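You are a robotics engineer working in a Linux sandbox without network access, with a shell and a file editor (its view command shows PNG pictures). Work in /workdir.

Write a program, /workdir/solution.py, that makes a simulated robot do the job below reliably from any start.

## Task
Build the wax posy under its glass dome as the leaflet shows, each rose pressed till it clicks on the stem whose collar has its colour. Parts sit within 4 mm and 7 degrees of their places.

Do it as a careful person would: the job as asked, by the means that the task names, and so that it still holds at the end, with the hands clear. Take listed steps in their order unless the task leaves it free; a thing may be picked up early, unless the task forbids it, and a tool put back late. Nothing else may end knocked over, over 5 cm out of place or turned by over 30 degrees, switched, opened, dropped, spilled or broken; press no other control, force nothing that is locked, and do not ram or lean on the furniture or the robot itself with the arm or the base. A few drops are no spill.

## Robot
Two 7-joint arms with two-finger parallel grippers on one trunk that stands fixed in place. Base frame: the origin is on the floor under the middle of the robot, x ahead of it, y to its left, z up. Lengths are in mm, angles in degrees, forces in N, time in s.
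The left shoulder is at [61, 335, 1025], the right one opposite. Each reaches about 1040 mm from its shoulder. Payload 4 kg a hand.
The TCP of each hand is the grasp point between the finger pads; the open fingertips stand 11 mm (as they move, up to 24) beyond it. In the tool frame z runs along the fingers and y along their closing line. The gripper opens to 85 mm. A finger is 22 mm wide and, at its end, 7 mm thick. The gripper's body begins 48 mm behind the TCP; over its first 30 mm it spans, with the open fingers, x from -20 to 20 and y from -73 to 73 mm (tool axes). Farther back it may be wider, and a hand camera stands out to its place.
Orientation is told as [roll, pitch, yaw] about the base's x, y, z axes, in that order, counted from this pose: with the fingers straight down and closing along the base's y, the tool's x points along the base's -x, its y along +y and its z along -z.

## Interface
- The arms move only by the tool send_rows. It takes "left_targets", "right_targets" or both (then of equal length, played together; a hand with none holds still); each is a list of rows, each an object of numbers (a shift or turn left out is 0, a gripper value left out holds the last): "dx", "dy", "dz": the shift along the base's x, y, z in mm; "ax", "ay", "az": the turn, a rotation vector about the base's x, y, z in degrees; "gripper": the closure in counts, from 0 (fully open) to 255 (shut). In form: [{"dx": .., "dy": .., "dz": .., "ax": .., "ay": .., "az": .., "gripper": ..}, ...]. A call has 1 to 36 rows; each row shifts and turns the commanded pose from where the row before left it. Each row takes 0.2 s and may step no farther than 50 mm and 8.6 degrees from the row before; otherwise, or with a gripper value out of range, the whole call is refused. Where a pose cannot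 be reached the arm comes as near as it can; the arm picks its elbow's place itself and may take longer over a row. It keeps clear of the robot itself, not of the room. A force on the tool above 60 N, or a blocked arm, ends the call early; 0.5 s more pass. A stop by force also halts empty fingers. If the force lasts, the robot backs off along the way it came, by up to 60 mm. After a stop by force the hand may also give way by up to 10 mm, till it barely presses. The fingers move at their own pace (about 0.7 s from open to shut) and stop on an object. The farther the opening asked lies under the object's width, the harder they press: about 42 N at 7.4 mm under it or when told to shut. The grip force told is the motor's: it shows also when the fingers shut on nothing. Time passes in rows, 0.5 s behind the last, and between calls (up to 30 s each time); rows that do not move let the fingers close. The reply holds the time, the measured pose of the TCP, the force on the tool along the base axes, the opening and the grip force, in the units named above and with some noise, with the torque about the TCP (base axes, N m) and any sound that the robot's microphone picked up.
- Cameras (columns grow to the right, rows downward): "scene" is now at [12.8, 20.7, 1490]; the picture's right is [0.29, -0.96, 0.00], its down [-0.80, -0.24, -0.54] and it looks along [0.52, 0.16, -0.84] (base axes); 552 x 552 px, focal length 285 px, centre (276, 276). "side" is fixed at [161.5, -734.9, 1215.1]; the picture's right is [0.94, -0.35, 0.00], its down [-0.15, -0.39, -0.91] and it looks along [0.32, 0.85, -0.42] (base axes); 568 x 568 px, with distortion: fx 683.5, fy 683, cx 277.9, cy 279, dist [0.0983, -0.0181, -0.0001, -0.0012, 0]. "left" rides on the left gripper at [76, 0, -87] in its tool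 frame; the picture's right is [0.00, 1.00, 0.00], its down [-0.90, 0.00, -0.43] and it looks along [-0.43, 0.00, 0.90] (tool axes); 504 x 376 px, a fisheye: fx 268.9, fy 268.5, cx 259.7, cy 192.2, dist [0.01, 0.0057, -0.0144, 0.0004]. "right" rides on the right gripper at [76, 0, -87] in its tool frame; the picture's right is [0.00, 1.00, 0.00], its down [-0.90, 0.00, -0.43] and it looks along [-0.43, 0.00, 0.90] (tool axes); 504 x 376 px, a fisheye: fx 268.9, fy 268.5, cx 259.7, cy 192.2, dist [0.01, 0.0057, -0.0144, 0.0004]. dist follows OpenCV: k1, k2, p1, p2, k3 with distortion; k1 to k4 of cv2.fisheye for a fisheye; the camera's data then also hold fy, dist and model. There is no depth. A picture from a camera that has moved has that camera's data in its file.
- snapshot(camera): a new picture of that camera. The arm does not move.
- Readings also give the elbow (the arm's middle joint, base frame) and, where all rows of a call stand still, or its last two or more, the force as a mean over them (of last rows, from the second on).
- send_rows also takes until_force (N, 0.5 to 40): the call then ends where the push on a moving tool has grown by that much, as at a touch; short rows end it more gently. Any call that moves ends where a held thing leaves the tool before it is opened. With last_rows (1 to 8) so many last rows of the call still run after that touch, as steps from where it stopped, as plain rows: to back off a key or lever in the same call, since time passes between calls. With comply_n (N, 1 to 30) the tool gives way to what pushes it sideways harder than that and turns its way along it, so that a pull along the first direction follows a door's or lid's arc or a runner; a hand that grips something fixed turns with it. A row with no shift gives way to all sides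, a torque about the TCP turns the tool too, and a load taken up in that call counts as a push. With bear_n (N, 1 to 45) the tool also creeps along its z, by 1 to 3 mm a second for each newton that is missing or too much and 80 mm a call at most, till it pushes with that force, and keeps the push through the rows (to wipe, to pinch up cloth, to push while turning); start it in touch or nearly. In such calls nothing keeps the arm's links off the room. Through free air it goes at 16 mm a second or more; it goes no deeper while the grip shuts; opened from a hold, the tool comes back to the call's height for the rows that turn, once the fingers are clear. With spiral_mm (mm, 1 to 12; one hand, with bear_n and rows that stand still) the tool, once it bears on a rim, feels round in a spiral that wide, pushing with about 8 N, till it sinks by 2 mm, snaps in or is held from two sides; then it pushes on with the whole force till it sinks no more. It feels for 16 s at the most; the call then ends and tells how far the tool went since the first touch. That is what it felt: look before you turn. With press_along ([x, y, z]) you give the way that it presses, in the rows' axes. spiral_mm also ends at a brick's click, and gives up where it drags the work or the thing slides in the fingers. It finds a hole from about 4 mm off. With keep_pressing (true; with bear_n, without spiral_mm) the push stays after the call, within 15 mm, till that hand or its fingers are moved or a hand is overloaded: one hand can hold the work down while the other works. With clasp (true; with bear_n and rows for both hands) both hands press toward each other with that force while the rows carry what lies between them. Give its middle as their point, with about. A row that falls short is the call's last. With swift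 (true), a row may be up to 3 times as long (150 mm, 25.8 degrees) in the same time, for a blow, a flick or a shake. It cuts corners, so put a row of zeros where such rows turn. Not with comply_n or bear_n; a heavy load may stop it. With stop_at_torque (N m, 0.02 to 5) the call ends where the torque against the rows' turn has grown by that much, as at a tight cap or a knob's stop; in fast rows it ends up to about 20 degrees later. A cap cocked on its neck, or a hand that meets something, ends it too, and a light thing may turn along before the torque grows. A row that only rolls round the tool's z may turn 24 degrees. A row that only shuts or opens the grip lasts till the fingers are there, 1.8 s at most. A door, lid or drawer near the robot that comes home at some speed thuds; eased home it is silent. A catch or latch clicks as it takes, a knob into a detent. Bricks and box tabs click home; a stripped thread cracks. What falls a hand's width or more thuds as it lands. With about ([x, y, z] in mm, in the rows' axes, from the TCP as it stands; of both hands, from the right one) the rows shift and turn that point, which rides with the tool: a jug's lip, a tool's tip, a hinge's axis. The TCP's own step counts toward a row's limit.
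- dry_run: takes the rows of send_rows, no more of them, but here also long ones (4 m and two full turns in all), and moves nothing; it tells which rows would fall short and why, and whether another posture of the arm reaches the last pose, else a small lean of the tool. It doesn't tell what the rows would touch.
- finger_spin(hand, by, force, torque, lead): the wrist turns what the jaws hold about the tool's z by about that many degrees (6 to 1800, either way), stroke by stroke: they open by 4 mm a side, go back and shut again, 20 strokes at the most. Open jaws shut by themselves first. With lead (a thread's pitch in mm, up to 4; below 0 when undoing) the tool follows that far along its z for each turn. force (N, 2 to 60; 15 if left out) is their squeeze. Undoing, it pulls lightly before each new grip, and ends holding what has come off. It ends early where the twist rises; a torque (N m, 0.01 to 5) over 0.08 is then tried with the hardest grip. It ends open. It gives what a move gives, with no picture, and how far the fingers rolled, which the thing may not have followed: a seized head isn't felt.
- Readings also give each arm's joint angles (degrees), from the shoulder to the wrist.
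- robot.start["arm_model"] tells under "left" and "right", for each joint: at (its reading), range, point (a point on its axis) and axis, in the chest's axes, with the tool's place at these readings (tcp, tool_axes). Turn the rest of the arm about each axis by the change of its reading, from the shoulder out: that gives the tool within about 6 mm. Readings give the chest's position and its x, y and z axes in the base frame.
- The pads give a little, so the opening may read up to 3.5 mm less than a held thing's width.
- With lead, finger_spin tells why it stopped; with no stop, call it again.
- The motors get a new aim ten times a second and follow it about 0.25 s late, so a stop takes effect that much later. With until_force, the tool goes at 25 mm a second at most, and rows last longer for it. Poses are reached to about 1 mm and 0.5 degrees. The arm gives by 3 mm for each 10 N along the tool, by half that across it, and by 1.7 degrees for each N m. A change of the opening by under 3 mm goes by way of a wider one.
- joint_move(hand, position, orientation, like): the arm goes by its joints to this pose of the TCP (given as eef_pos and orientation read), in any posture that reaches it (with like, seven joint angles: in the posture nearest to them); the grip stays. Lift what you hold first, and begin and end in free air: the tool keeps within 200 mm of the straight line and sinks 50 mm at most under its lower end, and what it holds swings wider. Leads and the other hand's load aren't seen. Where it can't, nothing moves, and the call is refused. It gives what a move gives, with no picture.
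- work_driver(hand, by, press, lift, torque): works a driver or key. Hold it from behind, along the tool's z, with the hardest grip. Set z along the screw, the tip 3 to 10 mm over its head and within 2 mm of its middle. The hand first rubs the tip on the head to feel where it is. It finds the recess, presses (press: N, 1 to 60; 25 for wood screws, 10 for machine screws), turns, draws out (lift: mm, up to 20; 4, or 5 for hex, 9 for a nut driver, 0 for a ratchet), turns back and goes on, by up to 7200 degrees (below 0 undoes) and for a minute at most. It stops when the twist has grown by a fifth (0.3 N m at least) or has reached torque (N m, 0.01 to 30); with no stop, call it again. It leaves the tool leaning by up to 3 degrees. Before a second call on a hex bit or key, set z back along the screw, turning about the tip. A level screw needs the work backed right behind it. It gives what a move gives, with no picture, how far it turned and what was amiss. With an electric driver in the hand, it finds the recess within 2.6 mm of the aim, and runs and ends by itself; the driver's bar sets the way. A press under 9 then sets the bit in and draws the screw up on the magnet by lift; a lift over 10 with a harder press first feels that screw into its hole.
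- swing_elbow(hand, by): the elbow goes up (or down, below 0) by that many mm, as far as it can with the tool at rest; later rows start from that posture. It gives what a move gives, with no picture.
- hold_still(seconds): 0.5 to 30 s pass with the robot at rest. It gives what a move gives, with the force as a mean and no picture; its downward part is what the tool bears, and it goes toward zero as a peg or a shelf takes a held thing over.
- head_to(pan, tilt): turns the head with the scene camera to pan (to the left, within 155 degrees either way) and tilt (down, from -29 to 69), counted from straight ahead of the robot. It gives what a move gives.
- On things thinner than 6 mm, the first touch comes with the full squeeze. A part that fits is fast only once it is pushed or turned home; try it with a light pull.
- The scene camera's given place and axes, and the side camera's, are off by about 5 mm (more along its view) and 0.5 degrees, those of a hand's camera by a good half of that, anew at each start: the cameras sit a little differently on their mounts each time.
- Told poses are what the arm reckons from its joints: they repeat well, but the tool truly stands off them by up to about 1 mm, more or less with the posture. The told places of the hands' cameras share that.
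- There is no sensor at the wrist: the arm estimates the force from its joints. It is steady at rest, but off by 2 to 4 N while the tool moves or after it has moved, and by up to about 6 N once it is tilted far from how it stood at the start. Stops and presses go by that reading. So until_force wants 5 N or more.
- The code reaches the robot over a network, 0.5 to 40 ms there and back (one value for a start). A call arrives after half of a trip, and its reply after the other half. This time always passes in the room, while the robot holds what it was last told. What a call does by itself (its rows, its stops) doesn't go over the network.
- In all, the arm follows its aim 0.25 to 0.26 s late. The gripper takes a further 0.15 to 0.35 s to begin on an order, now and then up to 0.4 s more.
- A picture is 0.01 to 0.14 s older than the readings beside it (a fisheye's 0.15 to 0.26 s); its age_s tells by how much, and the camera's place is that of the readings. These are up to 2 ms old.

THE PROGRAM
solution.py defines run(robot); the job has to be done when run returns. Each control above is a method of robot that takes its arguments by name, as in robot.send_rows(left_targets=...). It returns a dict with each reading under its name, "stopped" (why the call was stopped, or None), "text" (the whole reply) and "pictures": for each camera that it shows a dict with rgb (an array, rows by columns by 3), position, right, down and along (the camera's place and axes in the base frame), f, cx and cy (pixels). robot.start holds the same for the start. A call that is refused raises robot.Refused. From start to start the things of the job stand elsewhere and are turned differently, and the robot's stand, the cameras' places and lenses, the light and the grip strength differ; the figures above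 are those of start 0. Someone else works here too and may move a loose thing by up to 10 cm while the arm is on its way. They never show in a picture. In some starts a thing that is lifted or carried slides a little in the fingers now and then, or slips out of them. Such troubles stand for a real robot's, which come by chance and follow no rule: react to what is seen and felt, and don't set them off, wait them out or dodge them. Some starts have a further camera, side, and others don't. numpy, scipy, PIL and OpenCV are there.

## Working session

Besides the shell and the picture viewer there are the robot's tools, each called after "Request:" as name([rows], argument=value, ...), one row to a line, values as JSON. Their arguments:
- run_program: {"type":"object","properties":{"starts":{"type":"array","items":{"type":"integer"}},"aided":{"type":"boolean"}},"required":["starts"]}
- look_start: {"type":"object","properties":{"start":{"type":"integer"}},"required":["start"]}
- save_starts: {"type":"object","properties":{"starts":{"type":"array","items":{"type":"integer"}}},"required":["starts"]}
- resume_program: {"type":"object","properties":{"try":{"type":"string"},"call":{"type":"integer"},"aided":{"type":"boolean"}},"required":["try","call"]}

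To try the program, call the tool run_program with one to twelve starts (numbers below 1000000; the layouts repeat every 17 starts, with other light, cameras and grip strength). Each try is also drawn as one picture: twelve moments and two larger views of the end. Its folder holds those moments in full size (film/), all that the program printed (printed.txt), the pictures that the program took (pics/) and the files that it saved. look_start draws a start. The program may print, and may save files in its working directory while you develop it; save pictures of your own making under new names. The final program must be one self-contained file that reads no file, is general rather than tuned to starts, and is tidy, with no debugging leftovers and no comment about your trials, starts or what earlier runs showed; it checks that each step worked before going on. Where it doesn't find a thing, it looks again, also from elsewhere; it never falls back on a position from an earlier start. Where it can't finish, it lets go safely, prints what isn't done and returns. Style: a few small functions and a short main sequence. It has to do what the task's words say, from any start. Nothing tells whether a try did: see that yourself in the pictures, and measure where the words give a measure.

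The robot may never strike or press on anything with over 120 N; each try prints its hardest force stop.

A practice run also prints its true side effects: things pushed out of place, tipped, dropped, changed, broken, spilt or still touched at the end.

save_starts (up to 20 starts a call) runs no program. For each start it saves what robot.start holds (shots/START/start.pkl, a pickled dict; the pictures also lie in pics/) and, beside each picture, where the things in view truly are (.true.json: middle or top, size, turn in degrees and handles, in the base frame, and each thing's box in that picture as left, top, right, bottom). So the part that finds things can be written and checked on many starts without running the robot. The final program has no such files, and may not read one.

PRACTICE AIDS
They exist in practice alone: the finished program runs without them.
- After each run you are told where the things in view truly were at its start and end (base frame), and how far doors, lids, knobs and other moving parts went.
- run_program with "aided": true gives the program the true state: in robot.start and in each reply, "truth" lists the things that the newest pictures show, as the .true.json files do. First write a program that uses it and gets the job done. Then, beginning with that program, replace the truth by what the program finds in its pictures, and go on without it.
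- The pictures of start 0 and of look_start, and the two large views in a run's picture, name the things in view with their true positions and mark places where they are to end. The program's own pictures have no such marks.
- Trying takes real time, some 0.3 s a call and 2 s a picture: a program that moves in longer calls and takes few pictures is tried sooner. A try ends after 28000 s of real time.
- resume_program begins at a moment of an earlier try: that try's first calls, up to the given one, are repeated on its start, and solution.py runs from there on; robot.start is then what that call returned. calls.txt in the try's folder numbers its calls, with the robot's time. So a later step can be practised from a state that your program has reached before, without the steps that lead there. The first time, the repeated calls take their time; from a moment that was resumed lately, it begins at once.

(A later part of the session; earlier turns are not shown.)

View /workdir/runs/033_start185644/film.png

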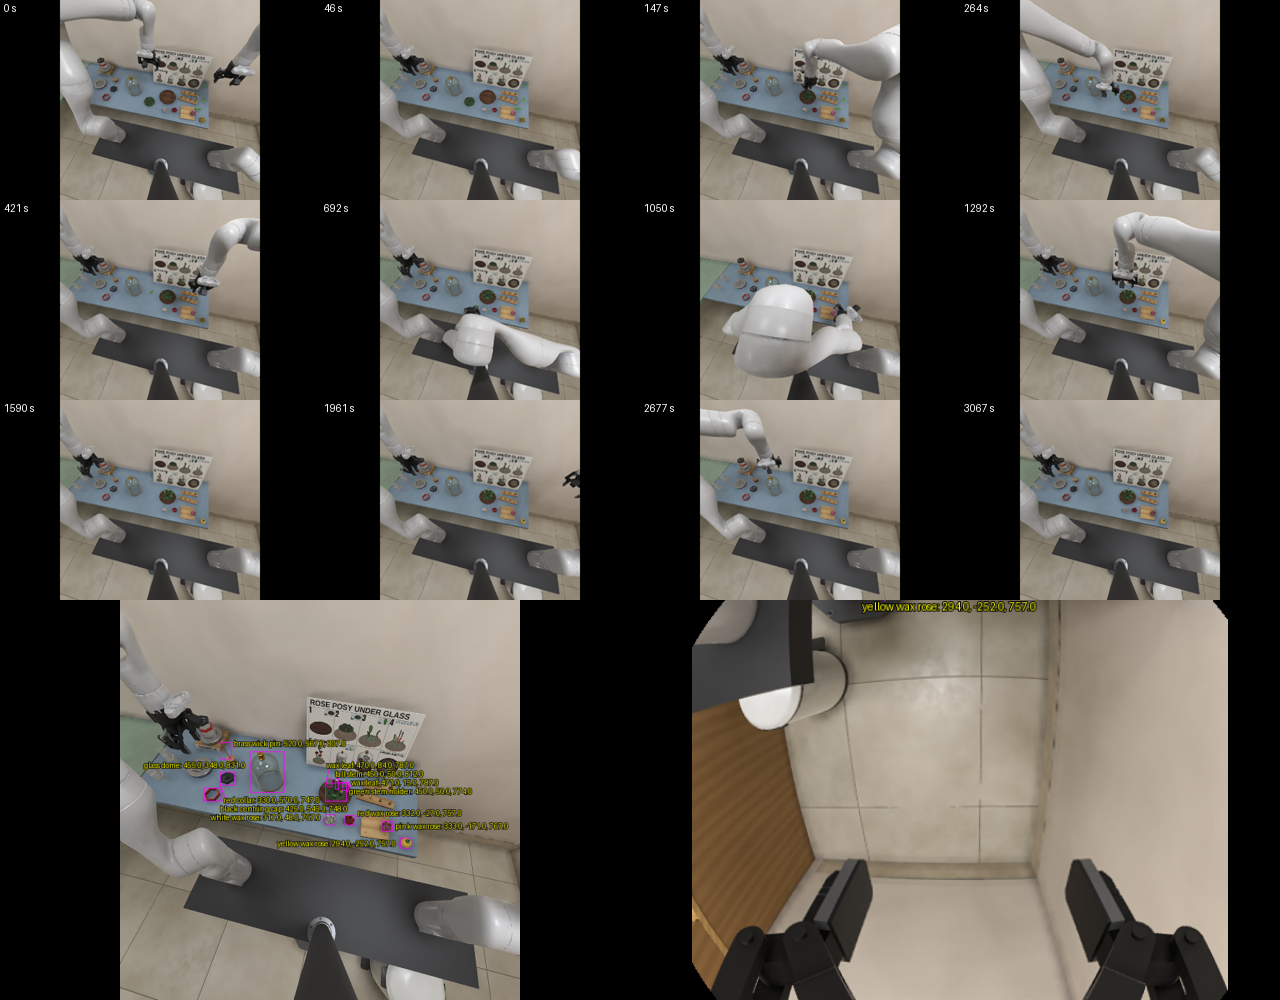

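View /workdir/runs/033_start971020/film.png

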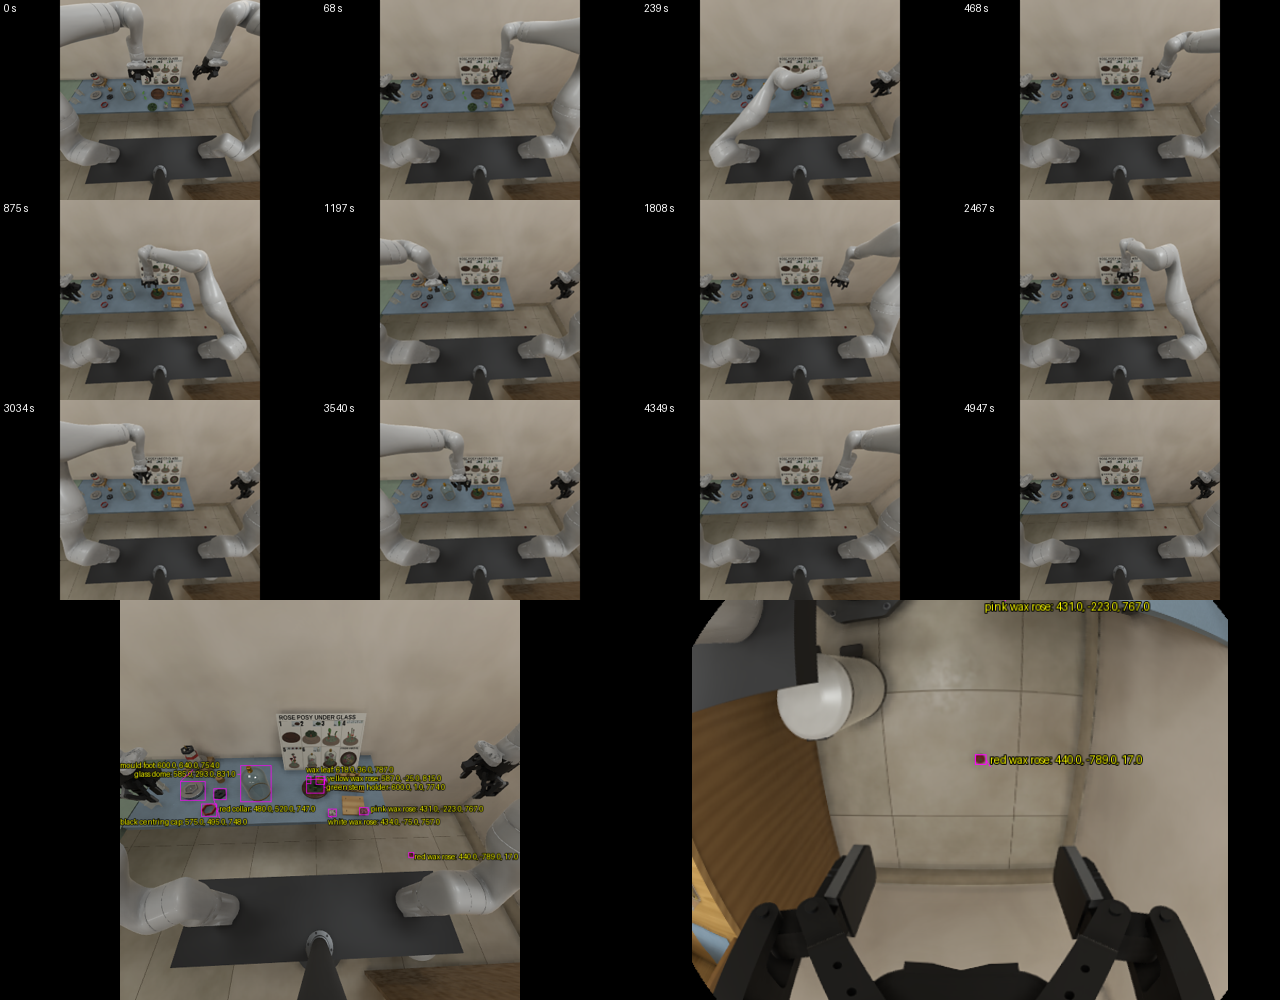

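```bash
cd /workdir && cat src/30_arm.py src/50_plan.py
```

```text
# ---------------------------------------------------------------- arms

UPPER_ARM, LOWER_ARM, WRIST_TO_TCP = 421, 314, 310


class Mishap(Exception):
    """A step did not go as planned."""


class Arm:
    """One arm. A hand's course is [x, y, z, yaw, lean x, lean y], with the yaw unwrapped as the wrist turns."""

    def __init__(self, robot, side):
        self.robot, self.side = robot, side
        self.sign = 1 if side == 'left' else -1
        self.shoulder = np.array([61., 335. * self.sign, 1025.])
        self.parking = pose(hand_turn(90 * self.sign), [390, 550 * self.sign, 1000])
        self.mount, self.table_colour = np.eye(4), None
        self.errand = None                                  # the part that it last went for
        self.part, self.hold, self.held_at = None, None, 0  # the part that it holds, its pose there and the opening
        self.read(robot.start)

    def read(self, reply):
        turn = Rotation.from_euler('xyz', reply[self.side + '_orientation'], degrees=True).as_matrix()
        self.pose = pose(turn @ FINGERS_DOWN, reply[self.side + '_eef_pos'])
        self.opening = reply[self.side + '_opening']
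        self.joints, self.elbow = reply[self.side + '_joint angles'], reply[self.side + '_elbow']
        if self.errand and self.errand.clicks and 'snap' in str(reply.get('heard')):
            self.errand.clicked = True

    def call(self, control, **arguments):
        try:
            reply = control(**arguments)
        except self.robot.Refused as refusal:
            raise Mishap(f'a move was refused: {refusal}') from refusal
        self.read(reply)
        return reply

    def holds(self):
        return self.part is not None and self.opening > max(2, self.held_at - 5)

    def span(self, T):
        """From the shoulder to the wrist."""
        return T[:3, 3] - WRIST_TO_TCP * T[:3, 2] - self.shoulder

    def top_elbow(self, T):
        """The highest place that the elbow can have with the hand at this pose."""
        way, length = unit(self.span(T)), np.linalg.norm(self.span(T))
        along = (UPPER_ARM ** 2 - LOWER_ARM ** 2 + length ** 2) / (2 * length)
        return self.shoulder + along * way + np.sqrt(max(0, UPPER_ARM ** 2 - along ** 2)) * unit(UP - way[2] * way)

    def strain(self, T):
        """How near a pose brings the arm to its limits, to flipping a joint or to the other arm; over 1 is too near."""
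        span, upper_arm = self.span(T), self.top_elbow(T) - self.shoulder
        roll = self.course(T)[3] - heading(span) - 180 * self.sign
        least_bend = angle(span, T[:3, 2]) - angle(span, span - upper_arm)
        across = -min(self.sign * T[1, 3], self.sign * (self.shoulder + span)[1])
        other_shoulder = np.linalg.norm(span + [0, 2 * self.shoulder[1], 0])
        return max(abs(np.linalg.norm(span) - 488) / 215, abs(roll) / 165, angle(span - upper_arm, T[:3, 2]) / 116,
                   1.2 - least_bend / 60, 1.2 - upper_arm[:2] @ unit(span[:2]) / 200,
                   across / 200 - 0.6, 2 - other_shoulder / 150)

    def course(self, T, near=None):
        lean = swing(UP, -T[:3, 2])
        yaw = heading((lean.T @ T[:3, :3] @ FINGERS_DOWN)[:, 0])
        near = heading(self.span(T)) + 180 * self.sign if near is None else near
        return np.r_[T[:3, 3], near + wrap(yaw - near), rotvec(lean)[:2]]

    def path(self, start, targets, step, turn, least=1):
        """Poses on straight lines through the targets, turning the way that the wrist allows."""
        roll = self.joints[6] / 2 if start is self.pose else 0
        here, poses = self.course(start, heading(self.span(start)) + (180 - roll) * self.sign), []
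        for target in targets:
            there = self.course(target, here[3] if abs(wrap(self.course(target)[3] - here[3])) < 10 else None)
            count = int(np.ceil(max(least, *np.linalg.norm((there - here).reshape(2, 3), axis=1) / [step, turn])))
            poses += [pose(rot(*course[4:]) @ rot(z=course[3]) @ FINGERS_DOWN, course[:3])
                      for course in np.linspace(here, there, count + 1)[1:]]
            here = there
        return poses

    def rows(self, poses):
        changes = [np.r_[b[:3, 3] - a[:3, 3], rotvec(b[:3, :3] @ a[:3, :3].T)]
                   for a, b in zip([self.pose] + poses, poses)]
        return [dict(zip(('dx', 'dy', 'dz', 'ax', 'ay', 'az'), map(float, change))) for change in changes]

    def reaches(self, targets):
        try:
            reply = self.robot.dry_run(**{self.side + '_targets': self.rows(self.path(self.pose, targets, 300, 40))})
        except self.robot.Refused:
            return False
        return 'every row is in reach' in reply['text']

    def send(self, rows):
        for i in range(0, len(rows), 36):
            reply = self.call(self.robot.send_rows, **{self.side + '_targets': rows[i:i + 36]})
            if reply['stopped']:
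                raise Mishap(f'the {self.side} arm was stopped: {reply["stopped"]}')
            if self.part and not self.holds():
                raise Mishap(f'the {self.part.name} is no longer held')

    def touch(self, target):
        """Goes gently to a pose close by, unless something is in the way; returns how far it stays from it."""
        rows = self.rows(self.path(self.pose, [target], 15, 3))
        self.call(self.robot.send_rows, **{self.side + '_targets': rows[:36]}, until_force=12)
        return shift_between(self.pose, target)

    def go(self, *targets, step=40):
        for target in targets:
            self.send(self.rows(self.path(self.pose, [target], step, step / 5)))
            if shift_between(self.pose, target) > 9 or turn_between(self.pose, target) > 4:
                raise Mishap(f'the {self.side} arm fell short')

    def grip(self, opening):
        self.send([{'gripper': float(np.clip(255 * (1 - opening / 85), 0, 255))}])

    def rise(self, height):
        self.send(self.rows(self.path(self.pose, [moved(self.pose, max(0, height) * UP)], 20, 5)))

    def unwind(self):
        """If the wrist or the shoulder has flipped over, goes by the joints to the parking place."""
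        _, shoulder, upper_arm, _, forearm, wrist, _ = self.joints
        if min(shoulder + 5, wrist, 120 - abs(upper_arm), 140 - abs(forearm)) < 0:
            self.rise(1010 - self.pose[2, 3])
            try:
                self.call(self.robot.joint_move, hand=self.side, position=list(self.parking[:3, 3]),
                          orientation=[0, 0, 90 * self.sign], like=[-28, 14, 0, 101, 0, 65, 118])
            except Mishap:
                print(f'The {self.side} arm goes on in an awkward posture.')

    def raise_elbow(self):
        sag = self.top_elbow(self.pose)[2] - self.elbow[2]
        if sag > 40:
            self.call(self.robot.swing_elbow, hand=self.side, by=float(sag))

    def look(self):
        """Takes a picture once the arm has come to rest."""
        self.send([{}] * 2)
        return View(self, self.robot.snapshot(camera=self.side)['pictures'][self.side])


# ---------------------------------------------------------------- planning

# Sideways and upward, for the fingers, their links and the rest of the arm: first the ample ones, then the least.
MARGINS = ((2, 0.8), (4, 3), (10, 8), (0, 0.3), (2, 1), (4, 4))
NOTHING, FOREARM = np.zeros((0, 3)), lathe((45, -35), (0, -55), count=8)
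CAMERA = (76, 0, -87)
STEEPEST = 60    # how far a hand may lean close over the table
Plan = namedtuple('Plan', 'cost arm part hand opening direct')


def shell(low, high, step):
    """Points on the faces of a box."""
    points = box(*(np.linspace(a, b, round((b - a) / step) + 2) for a, b in zip(low, high)))
    return points[((points == low) | (points == high)).any(1)]


def strip(width, *corners):
    """Points on a bent strip that runs through corners given as (y, z)."""
    line = np.vstack([np.linspace(a, b, 6) for a, b in zip(corners, corners[1:])])
    return np.array([(x, y, z) for x in np.linspace(-width / 2, width / 2, 5) for y, z in line])


@cache
def hand_points(opening):
    """Points on the hand and the wrist, in the tool's frame, and for each the margin that it needs."""
    y, z = opening / 2, fingertip(opening)
    pads = [PAD_FACE + [0, y + depth, z] for depth in (0, 3.3, 6.6)]
    finger = np.vstack([*pads, shell(*finger_boxes(opening)[1], 5)])
    links = np.vstack([strip(28, (y + 14, z - 35), (y + 31, z - 46), (61 + 0.3 * y, -60 - 0.56 * y), (38, -92)),
                       strip(39, (y + 13, z - 39), (y + 2, z - 39), (0, -46)), strip(39, (y + 13, z - 39), (38, -75))])
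    rest = np.vstack([lathe(*((38 if z > -150 else 50, z) for z in range(-78, -380, -14)), count=18),
                      shell((-56, -38, -122), (-30, 38, -79), 14), shell((37, -46, -160), (72, 46, -135), 14),
                      shell((38, -13, -113), (96, 13, -80), 14)])
    return (np.vstack([finger, mirrored(finger, 1), links, mirrored(links, 1), rest]),
            np.repeat([0, 1, 2], [2 * len(finger), 2 * len(links), len(rest)]))


def detours(arm, start, goal):
    """Level ways from over the start to over the goal: straight on, or bent round whatever may stand between."""
    for z in [max(start[2, 3], goal[2, 3])] + [goal[2, 3] + 50] * int(start[2, 3] > goal[2, 3] + 100):
        first, last = (moved(T, (z - T[2, 3]) * UP) for T in (start, goal))
        middle = arm.path(start, [last], 1e9, 1e9, least=2)[0]
        middle = moved(middle, [100, 0, z - middle[2, 3]])
        leave, come = (moved(T, [-100, -60 * T[1, 2], 0]) for T in (first, last))
        for via in ([], [come], [leave], [middle], [leave, come]):
            yield [first, *via, last]


class Room:
    """The height of everything but the part that is being handled."""

    def __init__(self, world, without=None):
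        self.world, self.spots = world, {}
        self.relief = world.table.relief.copy() if world.table else np.zeros(GRID.shape[:2], np.float32)
        for part in world.parts:
            if part is not without and part.pose is not None:
                emboss(self.relief, part.bulk, part.pose)
        self.grown = np.array([cv2.dilate(self.relief, disc(aside)) + up for aside, up in MARGINS])
        self.ground = world.table and Ground(world.table.height, self.grown[0])

    def gap(self, arm, T, *openings, tight=False, load=None):
        """How far the arm could sink from this pose. With a load, given as points, all margins are wide."""
        points, levels = map(np.concatenate, zip(*(hand_points(round(opening)) for opening in openings)))
        wrist = arm.shoulder + arm.span(T)
        forearm = np.linspace(wrist, (wrist + arm.top_elbow(T)) / 2 - 40 * UP, 6)[:, None] + FOREARM
        points = np.vstack([apply(T, points if load is None else np.vstack([points, load])), *forearm])
        levels = np.r_[levels, [2] * (len(points) - len(levels))] + 3 * tight if load is None else 2
        return (points[:, 2] - self.grown[(levels, *cells(points))]).min()

    def catches(self, T, opening):
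        """Whether fingers that shut at this pose would catch something else."""
        depths = fingertip(opening) - np.array([8, 20, 32])
        between = apply(T, box((-9, 0, 9), np.linspace(-opening / 2, opening / 2, 15), depths))
        return (between[:, 2] < self.relief[cells(between)]).any()

    def hides(self, point, hand):
        """Whether something stands between a point and the camera of a hand at this pose."""
        sight = np.linspace(point, apply(hand, CAMERA), 60)
        sight = sight[apart(sight, point) > 12]
        return (sight[:, 2] < self.grown[(1, *cells(sight))]).any()

    def spacious(self, arm, T):
        """The nearest pose within easy reach at which the open hand has room."""
        options = [moved(T, [ahead, 0, 0]) for ahead in range(-120, 100, 20)]
        options = [moved(option, max(0, 5 - self.gap(arm, option, 85, load=NOTHING)) * UP) for option in options]
        return min(options, key=lambda option: np.linalg.norm(option - T) + 2000 * max(0, arm.strain(option) - 0.95))

    def route(self, arm, start, goal, opening, load=NOTHING):
        """Waypoints up, across and down to the goal, as low as is safe, and the highest strain on the way."""
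        def gap(T):
            if min(np.linalg.norm((T - end)[:2, 3]) for end in (start, goal)) > 15:
                return self.gap(arm, T, opening, load=load)
            room = self.gap(arm, T, opening, tight=True)
            return room if room > -300 else 0    # no rise helps a hand that stands beside the wall

        ways = []
        for way in detours(arm, start, goal):
            across = [T for T in arm.path(start, way, 12, 3) if abs(T[2, 3] - way[0][2, 3]) < 0.01]
            rise = np.clip(4 - min(map(gap, across)), 0, 300)
            strain = max(arm.strain(moved(T, rise * UP)) for T in across[::-3]) + (rise == 300)
            strain -= max(0, arm.strain(start) - 1)
            score = -rise - 30 * (len(way) - 2) - 2000 * max(0, strain - 1)
            ways.append((score, [moved(T, rise * UP) for T in way] + [goal], strain))
            if score > -90:
                break
        return best_first(ways)[0][1:]


def direct_grasps(part, T):
    """Cost, pose and opening of hands that hold the part, lying at T, in a way that suits its seat."""
    upright = T[2, 2] > 0.9
    for side in range(0, 360, 15) if upright and len(part.spins) > 1 else (90, -90):
        for rank, lean in enumerate(part.leans):
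            R = T[:3, :3] @ hand_turn(side, -lean)
            for extra, pad in [(0, (0, 0, -part.bite)), (1, (-4.6, 0, -6))][:1 if upright else 2]:
                if R[2, 2] < -0.47 and (upright or R[2, 2] > -0.9):
                    hand = pose(R, apply(T, part.grip) - R @ (pad + fingertip(part.width) * UP))
                    for room in (13, 8):
                        yield min(rank, 3) + rank / 4 + extra + 3 * (room < 10), hand, part.width + room


def rough_grasps(part, T):
    """The same for hands that pinch it anywhere, just well enough to lay it down in a better way."""
    corners = apply(T, part.corners)
    ups = np.array([T[:3, :3] @ lying[2, :3] for tilt, lying in part.lyings if tilt >= 0])
    for yaw, pitch, roll in product(range(0, 360, 15), (0, 15, -15, 30, -30, 45, -45, 60), (0, 12, -12)):
        R = hand_turn(yaw, pitch) @ rot(x=roll)
        skew = np.degrees(np.arcsin(abs(R[:, 1] @ T[:3, 2])))
        cost = skew / 5 + abs(pitch) / 20 + abs(roll) / 5 + max(0, angle(ups, -R[:, 2]).min() - STEEPEST) / 6
        for rank, along in enumerate(part.pinches):
            centre = apply(T, part.grip + along * UP)
            local = (corners - centre) @ R
            local = local[(abs(local[:, 0]) < 11) & (local[:, 2] < 12)]
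            if len(local) and np.ptp(local[:, 1]) < 60:
                low, high = local[:, 1].min(), local[:, 1].max()
                left, right = (local[abs(local[:, 1] - side) < 1.5].mean(0) for side in (low, high))
                hand = pose(R, centre - R @ [-4.6 * np.sign(pitch), -(low + high) / 2, fingertip(high - low) - 6])
                hand[2, 3] += min(left @ R[2], right @ R[2])
                for room in (12, 7):
                    yield cost + rank + 3 * (room < 10), hand, high - low + room


def seatings(room, arm, part, hold, start, tight=True):
    """Numbers of the seats that the arm can serve with the part held so, and the hand there; the best first."""
    options, openings = [], (part.width, part.width + 9)
    for number, seat in enumerate(part.seats()):
        hand = seat @ inverse(hold)
        strain = max(arm.strain(hand), arm.strain(moved(hand, part.hovers[0] * UP)))
        if strain < 1 and room.gap(arm, hand, *openings, tight=tight) > 0:
            turn = abs(arm.course(hand)[3] - arm.course(start)[3])
            outside = hand[:2, 0] @ (seat[:2, 3] - part.support.pose[:2, 3]) / SOCKET_CIRCLE
            gap = np.clip(room.gap(arm, hand, *openings), -6, 6)
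            hidden = part.clicks and room.hides(seat[:3, 3] - 7 * UP, moved(hand, part.hovers[1] * UP))
            cost = 4 * strain ** 4 + turn / 120 + outside - gap / 2 + 5 * (gap < 0) + 4 * hidden
            options.append((-cost, number, hand))
    return best_first(options)


def clearance(mask):
    """For each cell of the grid, how far it lies within the mask."""
    return CELL * cv2.distanceTransform(np.uint8(mask), cv2.DIST_L2, 5)


def free_spots(room, part, near):
    """Spots on the bare table with room for the part and a hand, each with all headings; the best first."""
    table = room.world.table
    free = clearance(table.bare & (room.relief <= table.height + 1) & (distances(table.middle) < KIT_RADIUS - 20))
    airy = clearance(table.top & (room.relief < table.height + 50))
    size = np.ptp(part.corners[:, 0]) / 2 + 30
    merit = np.minimum(free, size + 20) / 10 + np.minimum(airy, 120) / 40 - distances(near) / 150
    merit -= sum(3 * (distances(spot) < 60) for spot in part.laid_at)
    spots = [(merit[cells(spot)], spot) for spot in GRID[::15, ::15][free[::15, ::15] > size]]
    return product([spot for _, spot in best_first(spots)[:80]], range(0, 360, 30))


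def handy_spots(room, part, tilt, near):
    """Those spots and headings at which the part, lying at this tilt, is easy to take again."""
    lying = part.resting(tilt, 0, UP, 0)
    grasps, lowest, count = (rough_grasps, 0, 1) if tilt < 0 else (direct_grasps, -3, 24)
    grasps = ((hand, opening) for _, hand, opening in sorted(grasps(part, lying), key=itemgetter(0))
              if apply(hand, hand_points(round(opening))[0])[:, 2].min() > lowest)
    onward = [(arm, inverse(lying) @ hand, opening) for hand, opening in islice(grasps, count)
              for arm in room.world.arms if tilt < 0 or seatings(room, arm, part, inverse(hand) @ lying, arm.pose)]
    for spot, turn in free_spots(room, part, near):
        T = part.resting(tilt, turn, spot, room.world.table.height + 4)
        if any(arm.strain(T @ grasp) < 0.88 and room.gap(arm, T @ grasp, opening + 14) > 0
               for arm, grasp, opening in onward):
            yield spot, turn


def lay_downs(room, arm, part, hold, opening, near, anywhere=True):
    """Hands that lay the part on such a spot. One that lay on its back is stood on end, so that it topples over."""
    options = [(angle(lying[2, :3] @ hold[:3, :3].T, -UP), tilt, lying) for tilt, lying in part.lyings]
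    upright = [(lean, tilt, lying) for lean, tilt, lying in options if tilt >= 0 and lean < STEEPEST + 70]
    lean, tilt, lying = min(upright or options, key=itemgetter(0))
    back = -(lying @ inverse(hold))[:3, 2]
    held = rot(*rotvec(swing(back, UP)) * (1 - STEEPEST / max(STEEPEST, lean))) @ lying[:3, :3]
    if tilt not in room.spots:
        room.spots[tilt] = list(islice(handy_spots(room, part, tilt, near), 150))
    others = free_spots(room, part, room.world.table.middle) if anywhere or lean > 90 else []
    for spot, turn in chain(room.spots[tilt], others):
        hand = part.placed(rot(z=turn) @ held, spot, room.world.table.height + 1) @ inverse(hold)
        gap = room.gap(arm, hand, opening, opening + 14, tight=True) if arm.strain(hand) < 0.92 else -99
        if gap > -12:
            yield moved(hand, max(0, -gap) * UP)


def fitting(room, part, grasps):
    """Those of the grasps for which there is room, raised a little where the fingers need it."""
    for (cost, hand, opening), arm in product(grasps, room.world.arms):
        strain = arm.strain(hand)
        rise = max(0, -room.gap(arm, hand, opening, opening - 10, tight=True)) if strain < 1 else 99
        if rise < 5.5 and not room.catches(moved(hand, rise * UP), opening):
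            hand = moved(hand, rise * UP)
            crowded = np.clip(-room.gap(arm, hand, opening), 0, 6)
            turn = abs(arm.course(hand)[3] - arm.course(arm.pose)[3])
            failures = sum(np.linalg.norm((hand - other) * [20, 20, 20, 1]) < 10 for other in part.failures)
            cost += 4 * strain ** 4 + turn / 200 + 1.5 * (arm is not room.world.busy) + (rise ** 2 + crowded) / 2
            yield cost + 4 * failures, arm, hand, opening


def plans(world, part, direct, limit):
    """Ways to take the part for less than a limit of cost, roughly the best first, each with a way to put it down."""
    room = Room(world, part)
    grasps = (direct_grasps if direct else rough_grasps)(part, part.pose)
    options = sorted((option for option in fitting(room, part, grasps) if option[0] < limit), key=itemgetter(0))[:80]
    for tight, (cost, arm, hand, opening) in product((False, True), options):
        hold = inverse(hand) @ part.pose
        if direct:
            goals = [goal for *_, goal in seatings(room, arm, part, hold, hand, tight)]
        else:
            goals = lay_downs(room, arm, part, hold, opening - 7, hand[:3, 3], tight)
        for goal in islice(goals, 2):
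            there, strain = room.route(arm, arm.pose, moved(hand, 70 * UP), opening)
            onward, more = room.route(arm, hand, moved(goal, 45 * UP), opening - 7, apply(hold, part.corners))
            if max(strain, more) < 1.1:
                yield Plan(cost, arm, part, hand, opening, direct), there + [hand] + onward + [goal]
```

```bash
cd /workdir && cat src/60_job.py
```

```text
# ---------------------------------------------------------------- looking round

# Where a hand stands, from a spot, to look at it closely.
ASLANT, OVERHEAD = ((-30, 65, 105), (-90, 0, 105), (-30, -65, 105)), ((50, -70, 115), (90, 0, 115), (50, 70, 115))


class World:
    """The arms, the map of the table and the parts, grouped into the leaflet's steps."""

    def __init__(self, robot):
        self.arms = [Arm(robot, 'left'), Arm(robot, 'right')]
        self.busy = self.table = self.lost_at = None
        self.confused = True
        self.base, leaves = Base(), []
        self.holder = holder = Holder(self.base)
        self.dome = Dome(self.base)
        leaves += [Leaf(holder, leaves) for _ in SLOTS]
        stems = [Stem(holder, colour) for colour in STEMS]
        self.steps = [[holder], leaves, stems, *([rose] for rose in map(Rose, stems, STEMS)), [self.dome]]
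        self.parts = [self.base] + sum(self.steps, [])


def travel(world, arm, goal):
    load = apply(arm.hold, arm.part.corners) if arm.part else NOTHING
    way, _ = Room(world, arm.part).route(arm, arm.pose, goal, arm.opening, load)
    arm.go(*way, step=25 if arm.part else 40)
    arm.raise_elbow()


def use(world, arm):
    """Clears the air over the table for this arm, or of both arms."""
    if world.busy:
        world.busy.unwind()
    if world.busy not in (None, arm):
        travel(world, world.busy, world.busy.parking)
    world.busy = arm


def picture(world, arm):
    """A picture in which the green of the seated holder and leaves is not taken for a loose part's."""
    view = arm.look()
    for part in world.parts:
        if part.done and isinstance(part, (Holder, Leaf)):
            view.discount(apply(part.pose, part.corners), part is world.holder)
    return view


def look_from(world, arm, spot, pitch=0, opening=85):
    """A picture from over the table, with the camera as nearly on the robot's side as the wrist allows."""
    use(world, arm)
    yaw = heading(arm.span(pose(hand_turn(0, pitch), spot))) + 25 * arm.sign
    travel(world, arm, Room(world).spacious(arm, pose(hand_turn(yaw if yaw * arm.sign > 0 else 0, pitch), spot)))
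    arm.grip(opening)
    return picture(world, arm)


def find_base(world):
    for arm in (*world.arms, None):
        use(world, arm)
    for y in (50, 250, -100):
        views = [look_from(world, world.arms[0], [350, y, 1050], -10)]
        grounds = (Ground(height, GRID[..., 2] + height) for height in range(640, 860, 20))
        found = best_first(match for ground in grounds
                           for match in recognise(world.base, views, ground, lambda at: at[:, 0] < 800, Base.rests))
        if found and found[0].score > world.base.least:
            world.base.pose, world.base.done = found[0].pose, True
            return
    raise Mishap('the base is nowhere to be seen')


def follow_base(world, views):
    """Measures the base by its rim; if it has been moved, so has all that stands on it."""
    before = world.base.pose
    shown, seen = from_above(views, 'walnut', before[2, 3] + 12)
    rim = cv2.filter2D(np.float32(shown / (seen + 0.5)), -1, np.float32(disc(70) - np.pad(disc(54), 8)))
    T = pose(p=GRID[np.unravel_index((rim * (distances(before[:3, 3]) < 150)).argmax(), rim.shape)] + before[2, 3] * UP)
    for reach in (16, 8):
        T = fit(BASE_SHAPE, T, views, [9, 9, 9 * (not world.holder.done), 0, 0, 0], reach=reach)[0]
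    if not world.holder.done or np.linalg.norm(T - before) > 4:
        for part in world.parts:
            if part.done:
                part.pose = moved(part.pose, (T - before)[:3, 3])


def sweep(world, back):
    """Pictures of the whole kit from both hands, with the fingers opened differently in each."""
    views = []
    for arm, offsets in zip(world.arms, ((325, 275, 155, 105), (25, -25, -125, -175, -275, -325))):
        for i, (offset, opening) in enumerate(zip(offsets, (85, 60, 40, 25, 10, 85))):
            steep = i % 4 in (0, 3)
            spot = world.base.pose[:3, 3] + [-back - 20 * steep, offset, 260]
            views.append(look_from(world, arm, spot, 0 if steep else -20, opening))
    return views


def all_rests(world, part):
    """Every way in which the part may lie, also in or on its seat."""
    seats = part.places()[:1] if part.support.done else []
    return part.rests + part.odd_rests + [(0, seat[2, 3] + up - world.table.height) for seat in seats for up in (0, 8)]


def find(world, part, views, rests, centre=UP, reach=np.inf):
    """Notes where the views show the part near a centre, if that beats its best match; tells whether that is sure."""
    def vacant(spots):
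        free = world.table.holds(spots)
        for other in world.parts:
            if other is not part and other.pose is not None and other.wax == part.wax and other.width >= part.width:
                free &= np.linalg.norm(spots - apply(other.pose, other.mark), axis=-1) > 20
        return free

    def allowed(spots):
        return vacant(spots) & (apart(spots, centre) < reach)

    for match in recognise(part, views, Room(world, part).ground, allowed, rests):
        mark = apply(match.pose, part.mark)
        merit = match.score - 0.05 * sum(apart(mark, spot) < 20 for spot in part.missed_at)
        if match.score > part.least and merit > part.merit and vacant(mark):
            part.score, part.merit, part.pose = match.score, merit, match.pose
            part.doubtful = not match.usual or merit < part.sure
    return part.merit >= part.sure


def inspect(world, part):
    """Looks for the part from close by: where it was last seen, where a hand lost something, and on the holder."""
    marks = [] if part.pose is None else [apply(part.pose, part.mark)]
    for mark in (world.lost_at, world.base.pose[:3, 3] + 40 * UP):
        if mark is not None and all(apart(mark, other) > 50 for other in marks):
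            marks.append(mark)
    for number, (offsets, mark) in enumerate(product((ASLANT, OVERHEAD), marks)):
        arm = min(world.arms, key=lambda arm: abs(arm.shoulder[1] - mark[1]) - 200 * (arm is world.busy))
        views = [look_from(world, arm, np.maximum(mark + offset, [290, -999, 0])) for offset in offsets]
        if number == 0:
            part.forget()
        if any(find(world, part, views, all_rests(world, part), mark, reach) for reach in (25, 150)):
            break
    part.doubtful = False
    part.done = part.pose is not None and part.support.done and part.is_seated() and part.clicked == part.clicks


def survey(world):
    """Finds every loose part, the widest first; looks again from other places while one is missing."""
    if not world.base.done:
        find_base(world)
    views = []
    for back in (50, 130, 10):
        loose = sorted((part for part in world.parts if not part.done), key=lambda part: -part.width)
        views += sweep(world, back)
        if world.table is None:
            for arm in world.arms:
                calibrate(arm, [view for view in views if view.arm is arm])
        follow_base(world, views)
        world.table = Table(views, world.base.pose)
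        for part in loose:
            part.forget()
        for part in loose:
            find(world, part, views, part.rests) or find(world, part, views, all_rests(world, part))
        world.table.add_strangers(world.parts)
        for part in loose:
            if part.pose is None and world.lost_at is not None:
                inspect(world, part)
        if all(part.pose is not None for part in loose):
            return


# ---------------------------------------------------------------- taking a part

def choose(world, parts):
    """The best way to take the first of these parts or its like, else another, else the dome if it is in the way."""
    first = [part for part in parts if part.name == parts[0].name]
    hops = max(len(part.laid_at) for part in first)
    tries = [(first, True, 10 + 4 * hops), (first, False, 12), (parts, True, 99), (parts, False, 99)]
    if world.dome.pose is not None and apart(world.dome.pose[:3, 3], parts[0].pose[:3, 3]) < 150:
        tries.append(([world.dome], False, 99))
    for group, direct, limit in tries:
        ways = merge(*(plans(world, part, direct, limit) for part in group), key=lambda way: way[0].cost)
        for plan, waypoints in islice(ways, 25):
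            use(world, plan.arm)
            if plan.arm.reaches(waypoints):
                return plan
    raise Mishap(f'there is no way to take the {parts[0].name}')


def still_there(world, part, view):
    """Measures the part once more, unless the hand hides it; tells whether it lies as it was thought to."""
    if view.sees(apply(part.pose, part.corners)).mean() < 0.5:
        return True
    score, T, _ = settle(part, part.pose, [view], Room(world, part).ground)
    if score > 0.55 * part.score:
        part.pose = T
    return part.pose is T


def take(world, plan):
    """Looks at the part twice on the way down and grips it; tells whether it is held. A rose that clicks is left."""
    arm, part = plan.arm, plan.part
    local, arm.errand, part.doubtful = inverse(part.pose) @ plan.hand, part, True
    arm.grip(min(arm.opening, plan.opening))
    travel(world, arm, moved(plan.hand, 70 * UP))
    arm.grip(plan.opening)
    for height in (35, 0):
        if not still_there(world, part, picture(world, arm)):
            return False
        if shift_between(part.pose @ local, plan.hand) > 5:
            part.doubtful = False
            return False
        if arm.touch(moved(part.pose @ local, height * UP)) > 4:
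            arm.rise(70)
            return False
    hold = inverse(arm.pose) @ part.pose
    arm.grip(0)
    gripped = abs(arm.opening - part.width) < 3.5 or not plan.direct and arm.opening > 3
    if gripped and not part.clicked:
        arm.part, arm.hold, arm.held_at, part.pose = part, hold, arm.opening, None
    else:
        let_go(arm, plan.opening, 70)
    return arm.part is part


def let_go(arm, opening, rise):
    arm.part = None
    arm.grip(opening)
    arm.rise(rise)


# ---------------------------------------------------------------- putting it in its seat

def measure_hold(arm, view):
    """Corrects how the part sits between the fingers, where it may have slid or turned."""
    part = arm.part
    pivot = pose(p=apply(arm.hold, part.grip))
    step = 260 / np.linalg.norm(part.corners - part.grip, axis=1).max()
    fits = []
    for n in range(-4, 5):
        guess = pivot @ pose(rot(y=n * step)) @ inverse(pivot) @ arm.hold
        T, share = fit(part.held_shape, guess, [view], part.slack, pivot, in_hand=True)
        fits.append((share - 0.015 * abs(n), T))
    share, T = best_first(fits)[0]
    if share > 0.45:
        arm.hold = T


def has_slid(arm, view):
    """Whether the part has been pushed up between the fingers instead of going in."""
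    part = arm.part
    grip = apply(arm.hold, part.grip)
    T, share = fit(part.seated_shape, arm.hold, [view], part.slack, pose(p=grip), in_hand=True)
    return share > 0.3 and np.linalg.norm(apply(T, part.grip) - grip) > 2


def aim(arm, number):
    """Measures the hold from high up, against the table, and the seat from close by; returns the seat."""
    part = arm.part
    for height in part.hovers:
        for _ in range(3):
            arm.go(moved(part.seats()[number] @ inverse(arm.hold), height * UP), step=20)
            view, before = arm.look(), arm.hold
            if not part.support.refresh([view]):
                raise Mishap(f'the {part.support.name} is not where it was')
            if height == part.hovers[0]:
                measure_hold(arm, view)
            if angle(before[:3, 2], arm.hold[:3, 2]) < 3:
                break
    return part.seats()[number]


def feel_down(arm, hand, past=-0.5, lag=1.7):
    """Lowers the hand in small steps until it is held up or the part clicks; returns how far over its goal it stays."""
    level = arm.pose[2, 3]
    while hand[2, 3] - past < arm.pose[2, 3] < level + lag and not arm.part.clicked:
        arm.send([{'dz': -2.5}])
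        level -= 2.5
    reached = arm.pose[2, 3]
    arm.send([{'dz': 0.8 * max(0, reached - level)}])
    return reached - hand[2, 3]


def click(arm, hand):
    """Presses a rose on. One that sits on its stem without a click is let settle and pressed again."""
    for again in (True, True, False):
        if not -1.5 < feel_down(arm, hand, 2.5, 6) < 3.5 or arm.part.clicked or not again:
            return arm.part.clicked
        arm.grip(arm.part.width + 9)
        arm.go(moved(hand, 2 * UP))
        arm.grip(0)


def insert(arm, hand):
    """Tells whether the part went home."""
    part = arm.part
    arm.go(moved(hand, (part.depth + 9) * UP), moved(hand, (part.depth + 3) * UP), step=20)
    if part.clicks:
        return click(arm, hand)
    return feel_down(arm, hand) < part.depth - 4.5 and not (isinstance(part, Stem) and has_slid(arm, arm.look()))


def true_up(world, arm, part):
    """Rights the holder or a rose, without lifting it, if it has turned or tipped within the play of its seat."""
    for _ in range(3):
        if np.linalg.norm(apply(part.righted(part.pose) - part.pose, part.corners), axis=1).max() < 2.5:
            return
        grasps = fitting(Room(world, part), part, direct_grasps(part, part.pose))
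        grasps = [(cost, inverse(part.pose) @ hand, opening) for cost, taker, hand, opening in grasps if taker is arm]
        if not grasps:
            return
        _, local, opening = min(grasps, key=itemgetter(0))
        arm.grip(opening)
        travel(world, arm, moved(part.pose @ local, 35 * UP))
        if part.refresh([arm.look()]) and arm.touch(part.pose @ local) < 2:
            arm.grip(0)
            if abs(arm.opening - part.width) < 3.5:
                arm.go(part.righted(arm.pose))
                part.pose = part.righted(part.pose)
        let_go(arm, opening, 40)
        part.refresh([arm.look()])


def put(world, arm):
    """Carries the held part to its seat, sets it in and checks that it stands there."""
    use(world, arm)
    part, room = arm.part, Room(world)
    for _, number, hand in seatings(room, arm, part, arm.hold, arm.pose)[:6]:
        way, _ = room.route(arm, arm.pose, moved(hand, part.hovers[0] * UP), arm.opening, apply(arm.hold, part.corners))
        if arm.reaches(way + [hand]):
            break
    else:
        raise Mishap(f'the {part.name} cannot be brought to its seat')
    travel(world, arm, way[-1])
    for ahead, aside, twist in part.probes:
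        hand = aim(arm, number) @ pose(rot(z=twist)) @ inverse(arm.hold)
        if insert(arm, moved(hand, rot(z=heading(hand[:3, 0])) @ [ahead, aside, 0])):
            break
        arm.rise(part.depth + 10)
    else:
        raise Mishap(f'the {part.name} does not go in')
    part.pose = part.seats()[number]
    let_go(arm, part.width + 9, 40)
    views = [arm.look()]
    part.done = part.refresh(views) and presence(part, part.pose, views) > 0.3 and part.is_seated()
    if not part.done:
        raise Mishap(f'the {part.name} is not in its seat')
    true_up(world, arm, part if part.clicks else world.holder)


def lay_down(world, arm):
    """Lays the held part on a free spot of the table or, if the arm reaches none, on whatever is below."""
    use(world, arm)
    part, room = arm.part, Room(world)
    for hand in islice(lay_downs(room, arm, part, arm.hold, arm.opening, arm.pose[:3, 3]), 30):
        way, strain = room.route(arm, arm.pose, moved(hand, 25 * UP), arm.opening, apply(arm.hold, part.corners))
        if strain < 1.1 and arm.reaches(way + [hand]):
            travel(world, arm, way[-1])
            feel_down(arm, hand)
            break
    else:
        arm.touch(moved(arm.pose, (world.table.height - arm.pose[2, 3]) * UP))
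    part.pose = arm.pose @ arm.hold
    part.laid_at.append(apply(part.pose, part.mark))
    let_go(arm, arm.opening + 12, 70)


# ---------------------------------------------------------------- the job

def free_hand(world):
    """Lays down what the busy hand holds, or else notes where it lost its part, and lifts the hand."""
    arm = world.busy
    if arm and arm.holds() and not arm.part.clicked:
        lay_down(world, arm)
    elif arm:
        world.lost_at = np.r_[arm.pose[:2, 3], world.table.height + 30] if arm.part else world.lost_at
        let_go(arm, arm.opening + 5, 40)


def install_one(world, parts):
    """Takes one of these parts and puts it in its seat or, if it cannot be held for that, on a better spot."""
    for part in parts:
        if part.pose is not None and (part.doubtful or part.is_seated()):
            inspect(world, part)
        if part.done:
            return
    found = [part for part in parts if part.pose is not None]
    if not found:
        raise Mishap(f'the {parts[0].name} is not found')
    on_holder = [part for part in found if apart(apply(part.pose, part.mark), world.base.pose[:3, 3]) < 50]
    plan = choose(world, on_holder or found)
    part = plan.part
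    if take(world, plan):
        return (put if plan.direct else lay_down)(world, plan.arm)
    part.failures.append(plan.hand)
    part.missed_at.append(apply(part.pose, part.mark))
    if len(part.failures) % 3 == 0:
        raise Mishap(f'the {part.name} was missed three times')


def install(world, parts):
    """Brings these parts to their seats, looking round again after each mishap; tells whether all are there."""
    for _ in range(12 * len(parts)):
        try:
            if world.confused:
                free_hand(world)
                survey(world)
            world.confused = False
            install_one(world, [part for part in parts if not part.done])
        except Mishap as mishap:
            print(f'Looking round again, as {mishap}.')
            world.confused = True
        if all(part.done for part in parts):
            return True
    return False


def withdraw(world):
    for _ in range(3):
        try:
            free_hand(world)
            return use(world, None)
        except Mishap as mishap:
            print(f'The hands are not clear yet, as {mishap}.')


def run(robot):
    world = World(robot)
    for parts in world.steps:
        if not install(world, parts):
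            break
    withdraw(world)
    missing = [part.name for part in world.parts[1:] if not part.done]
    print('Not done: ' + ', '.join(missing) if missing else 'The posy stands under its dome.')
```

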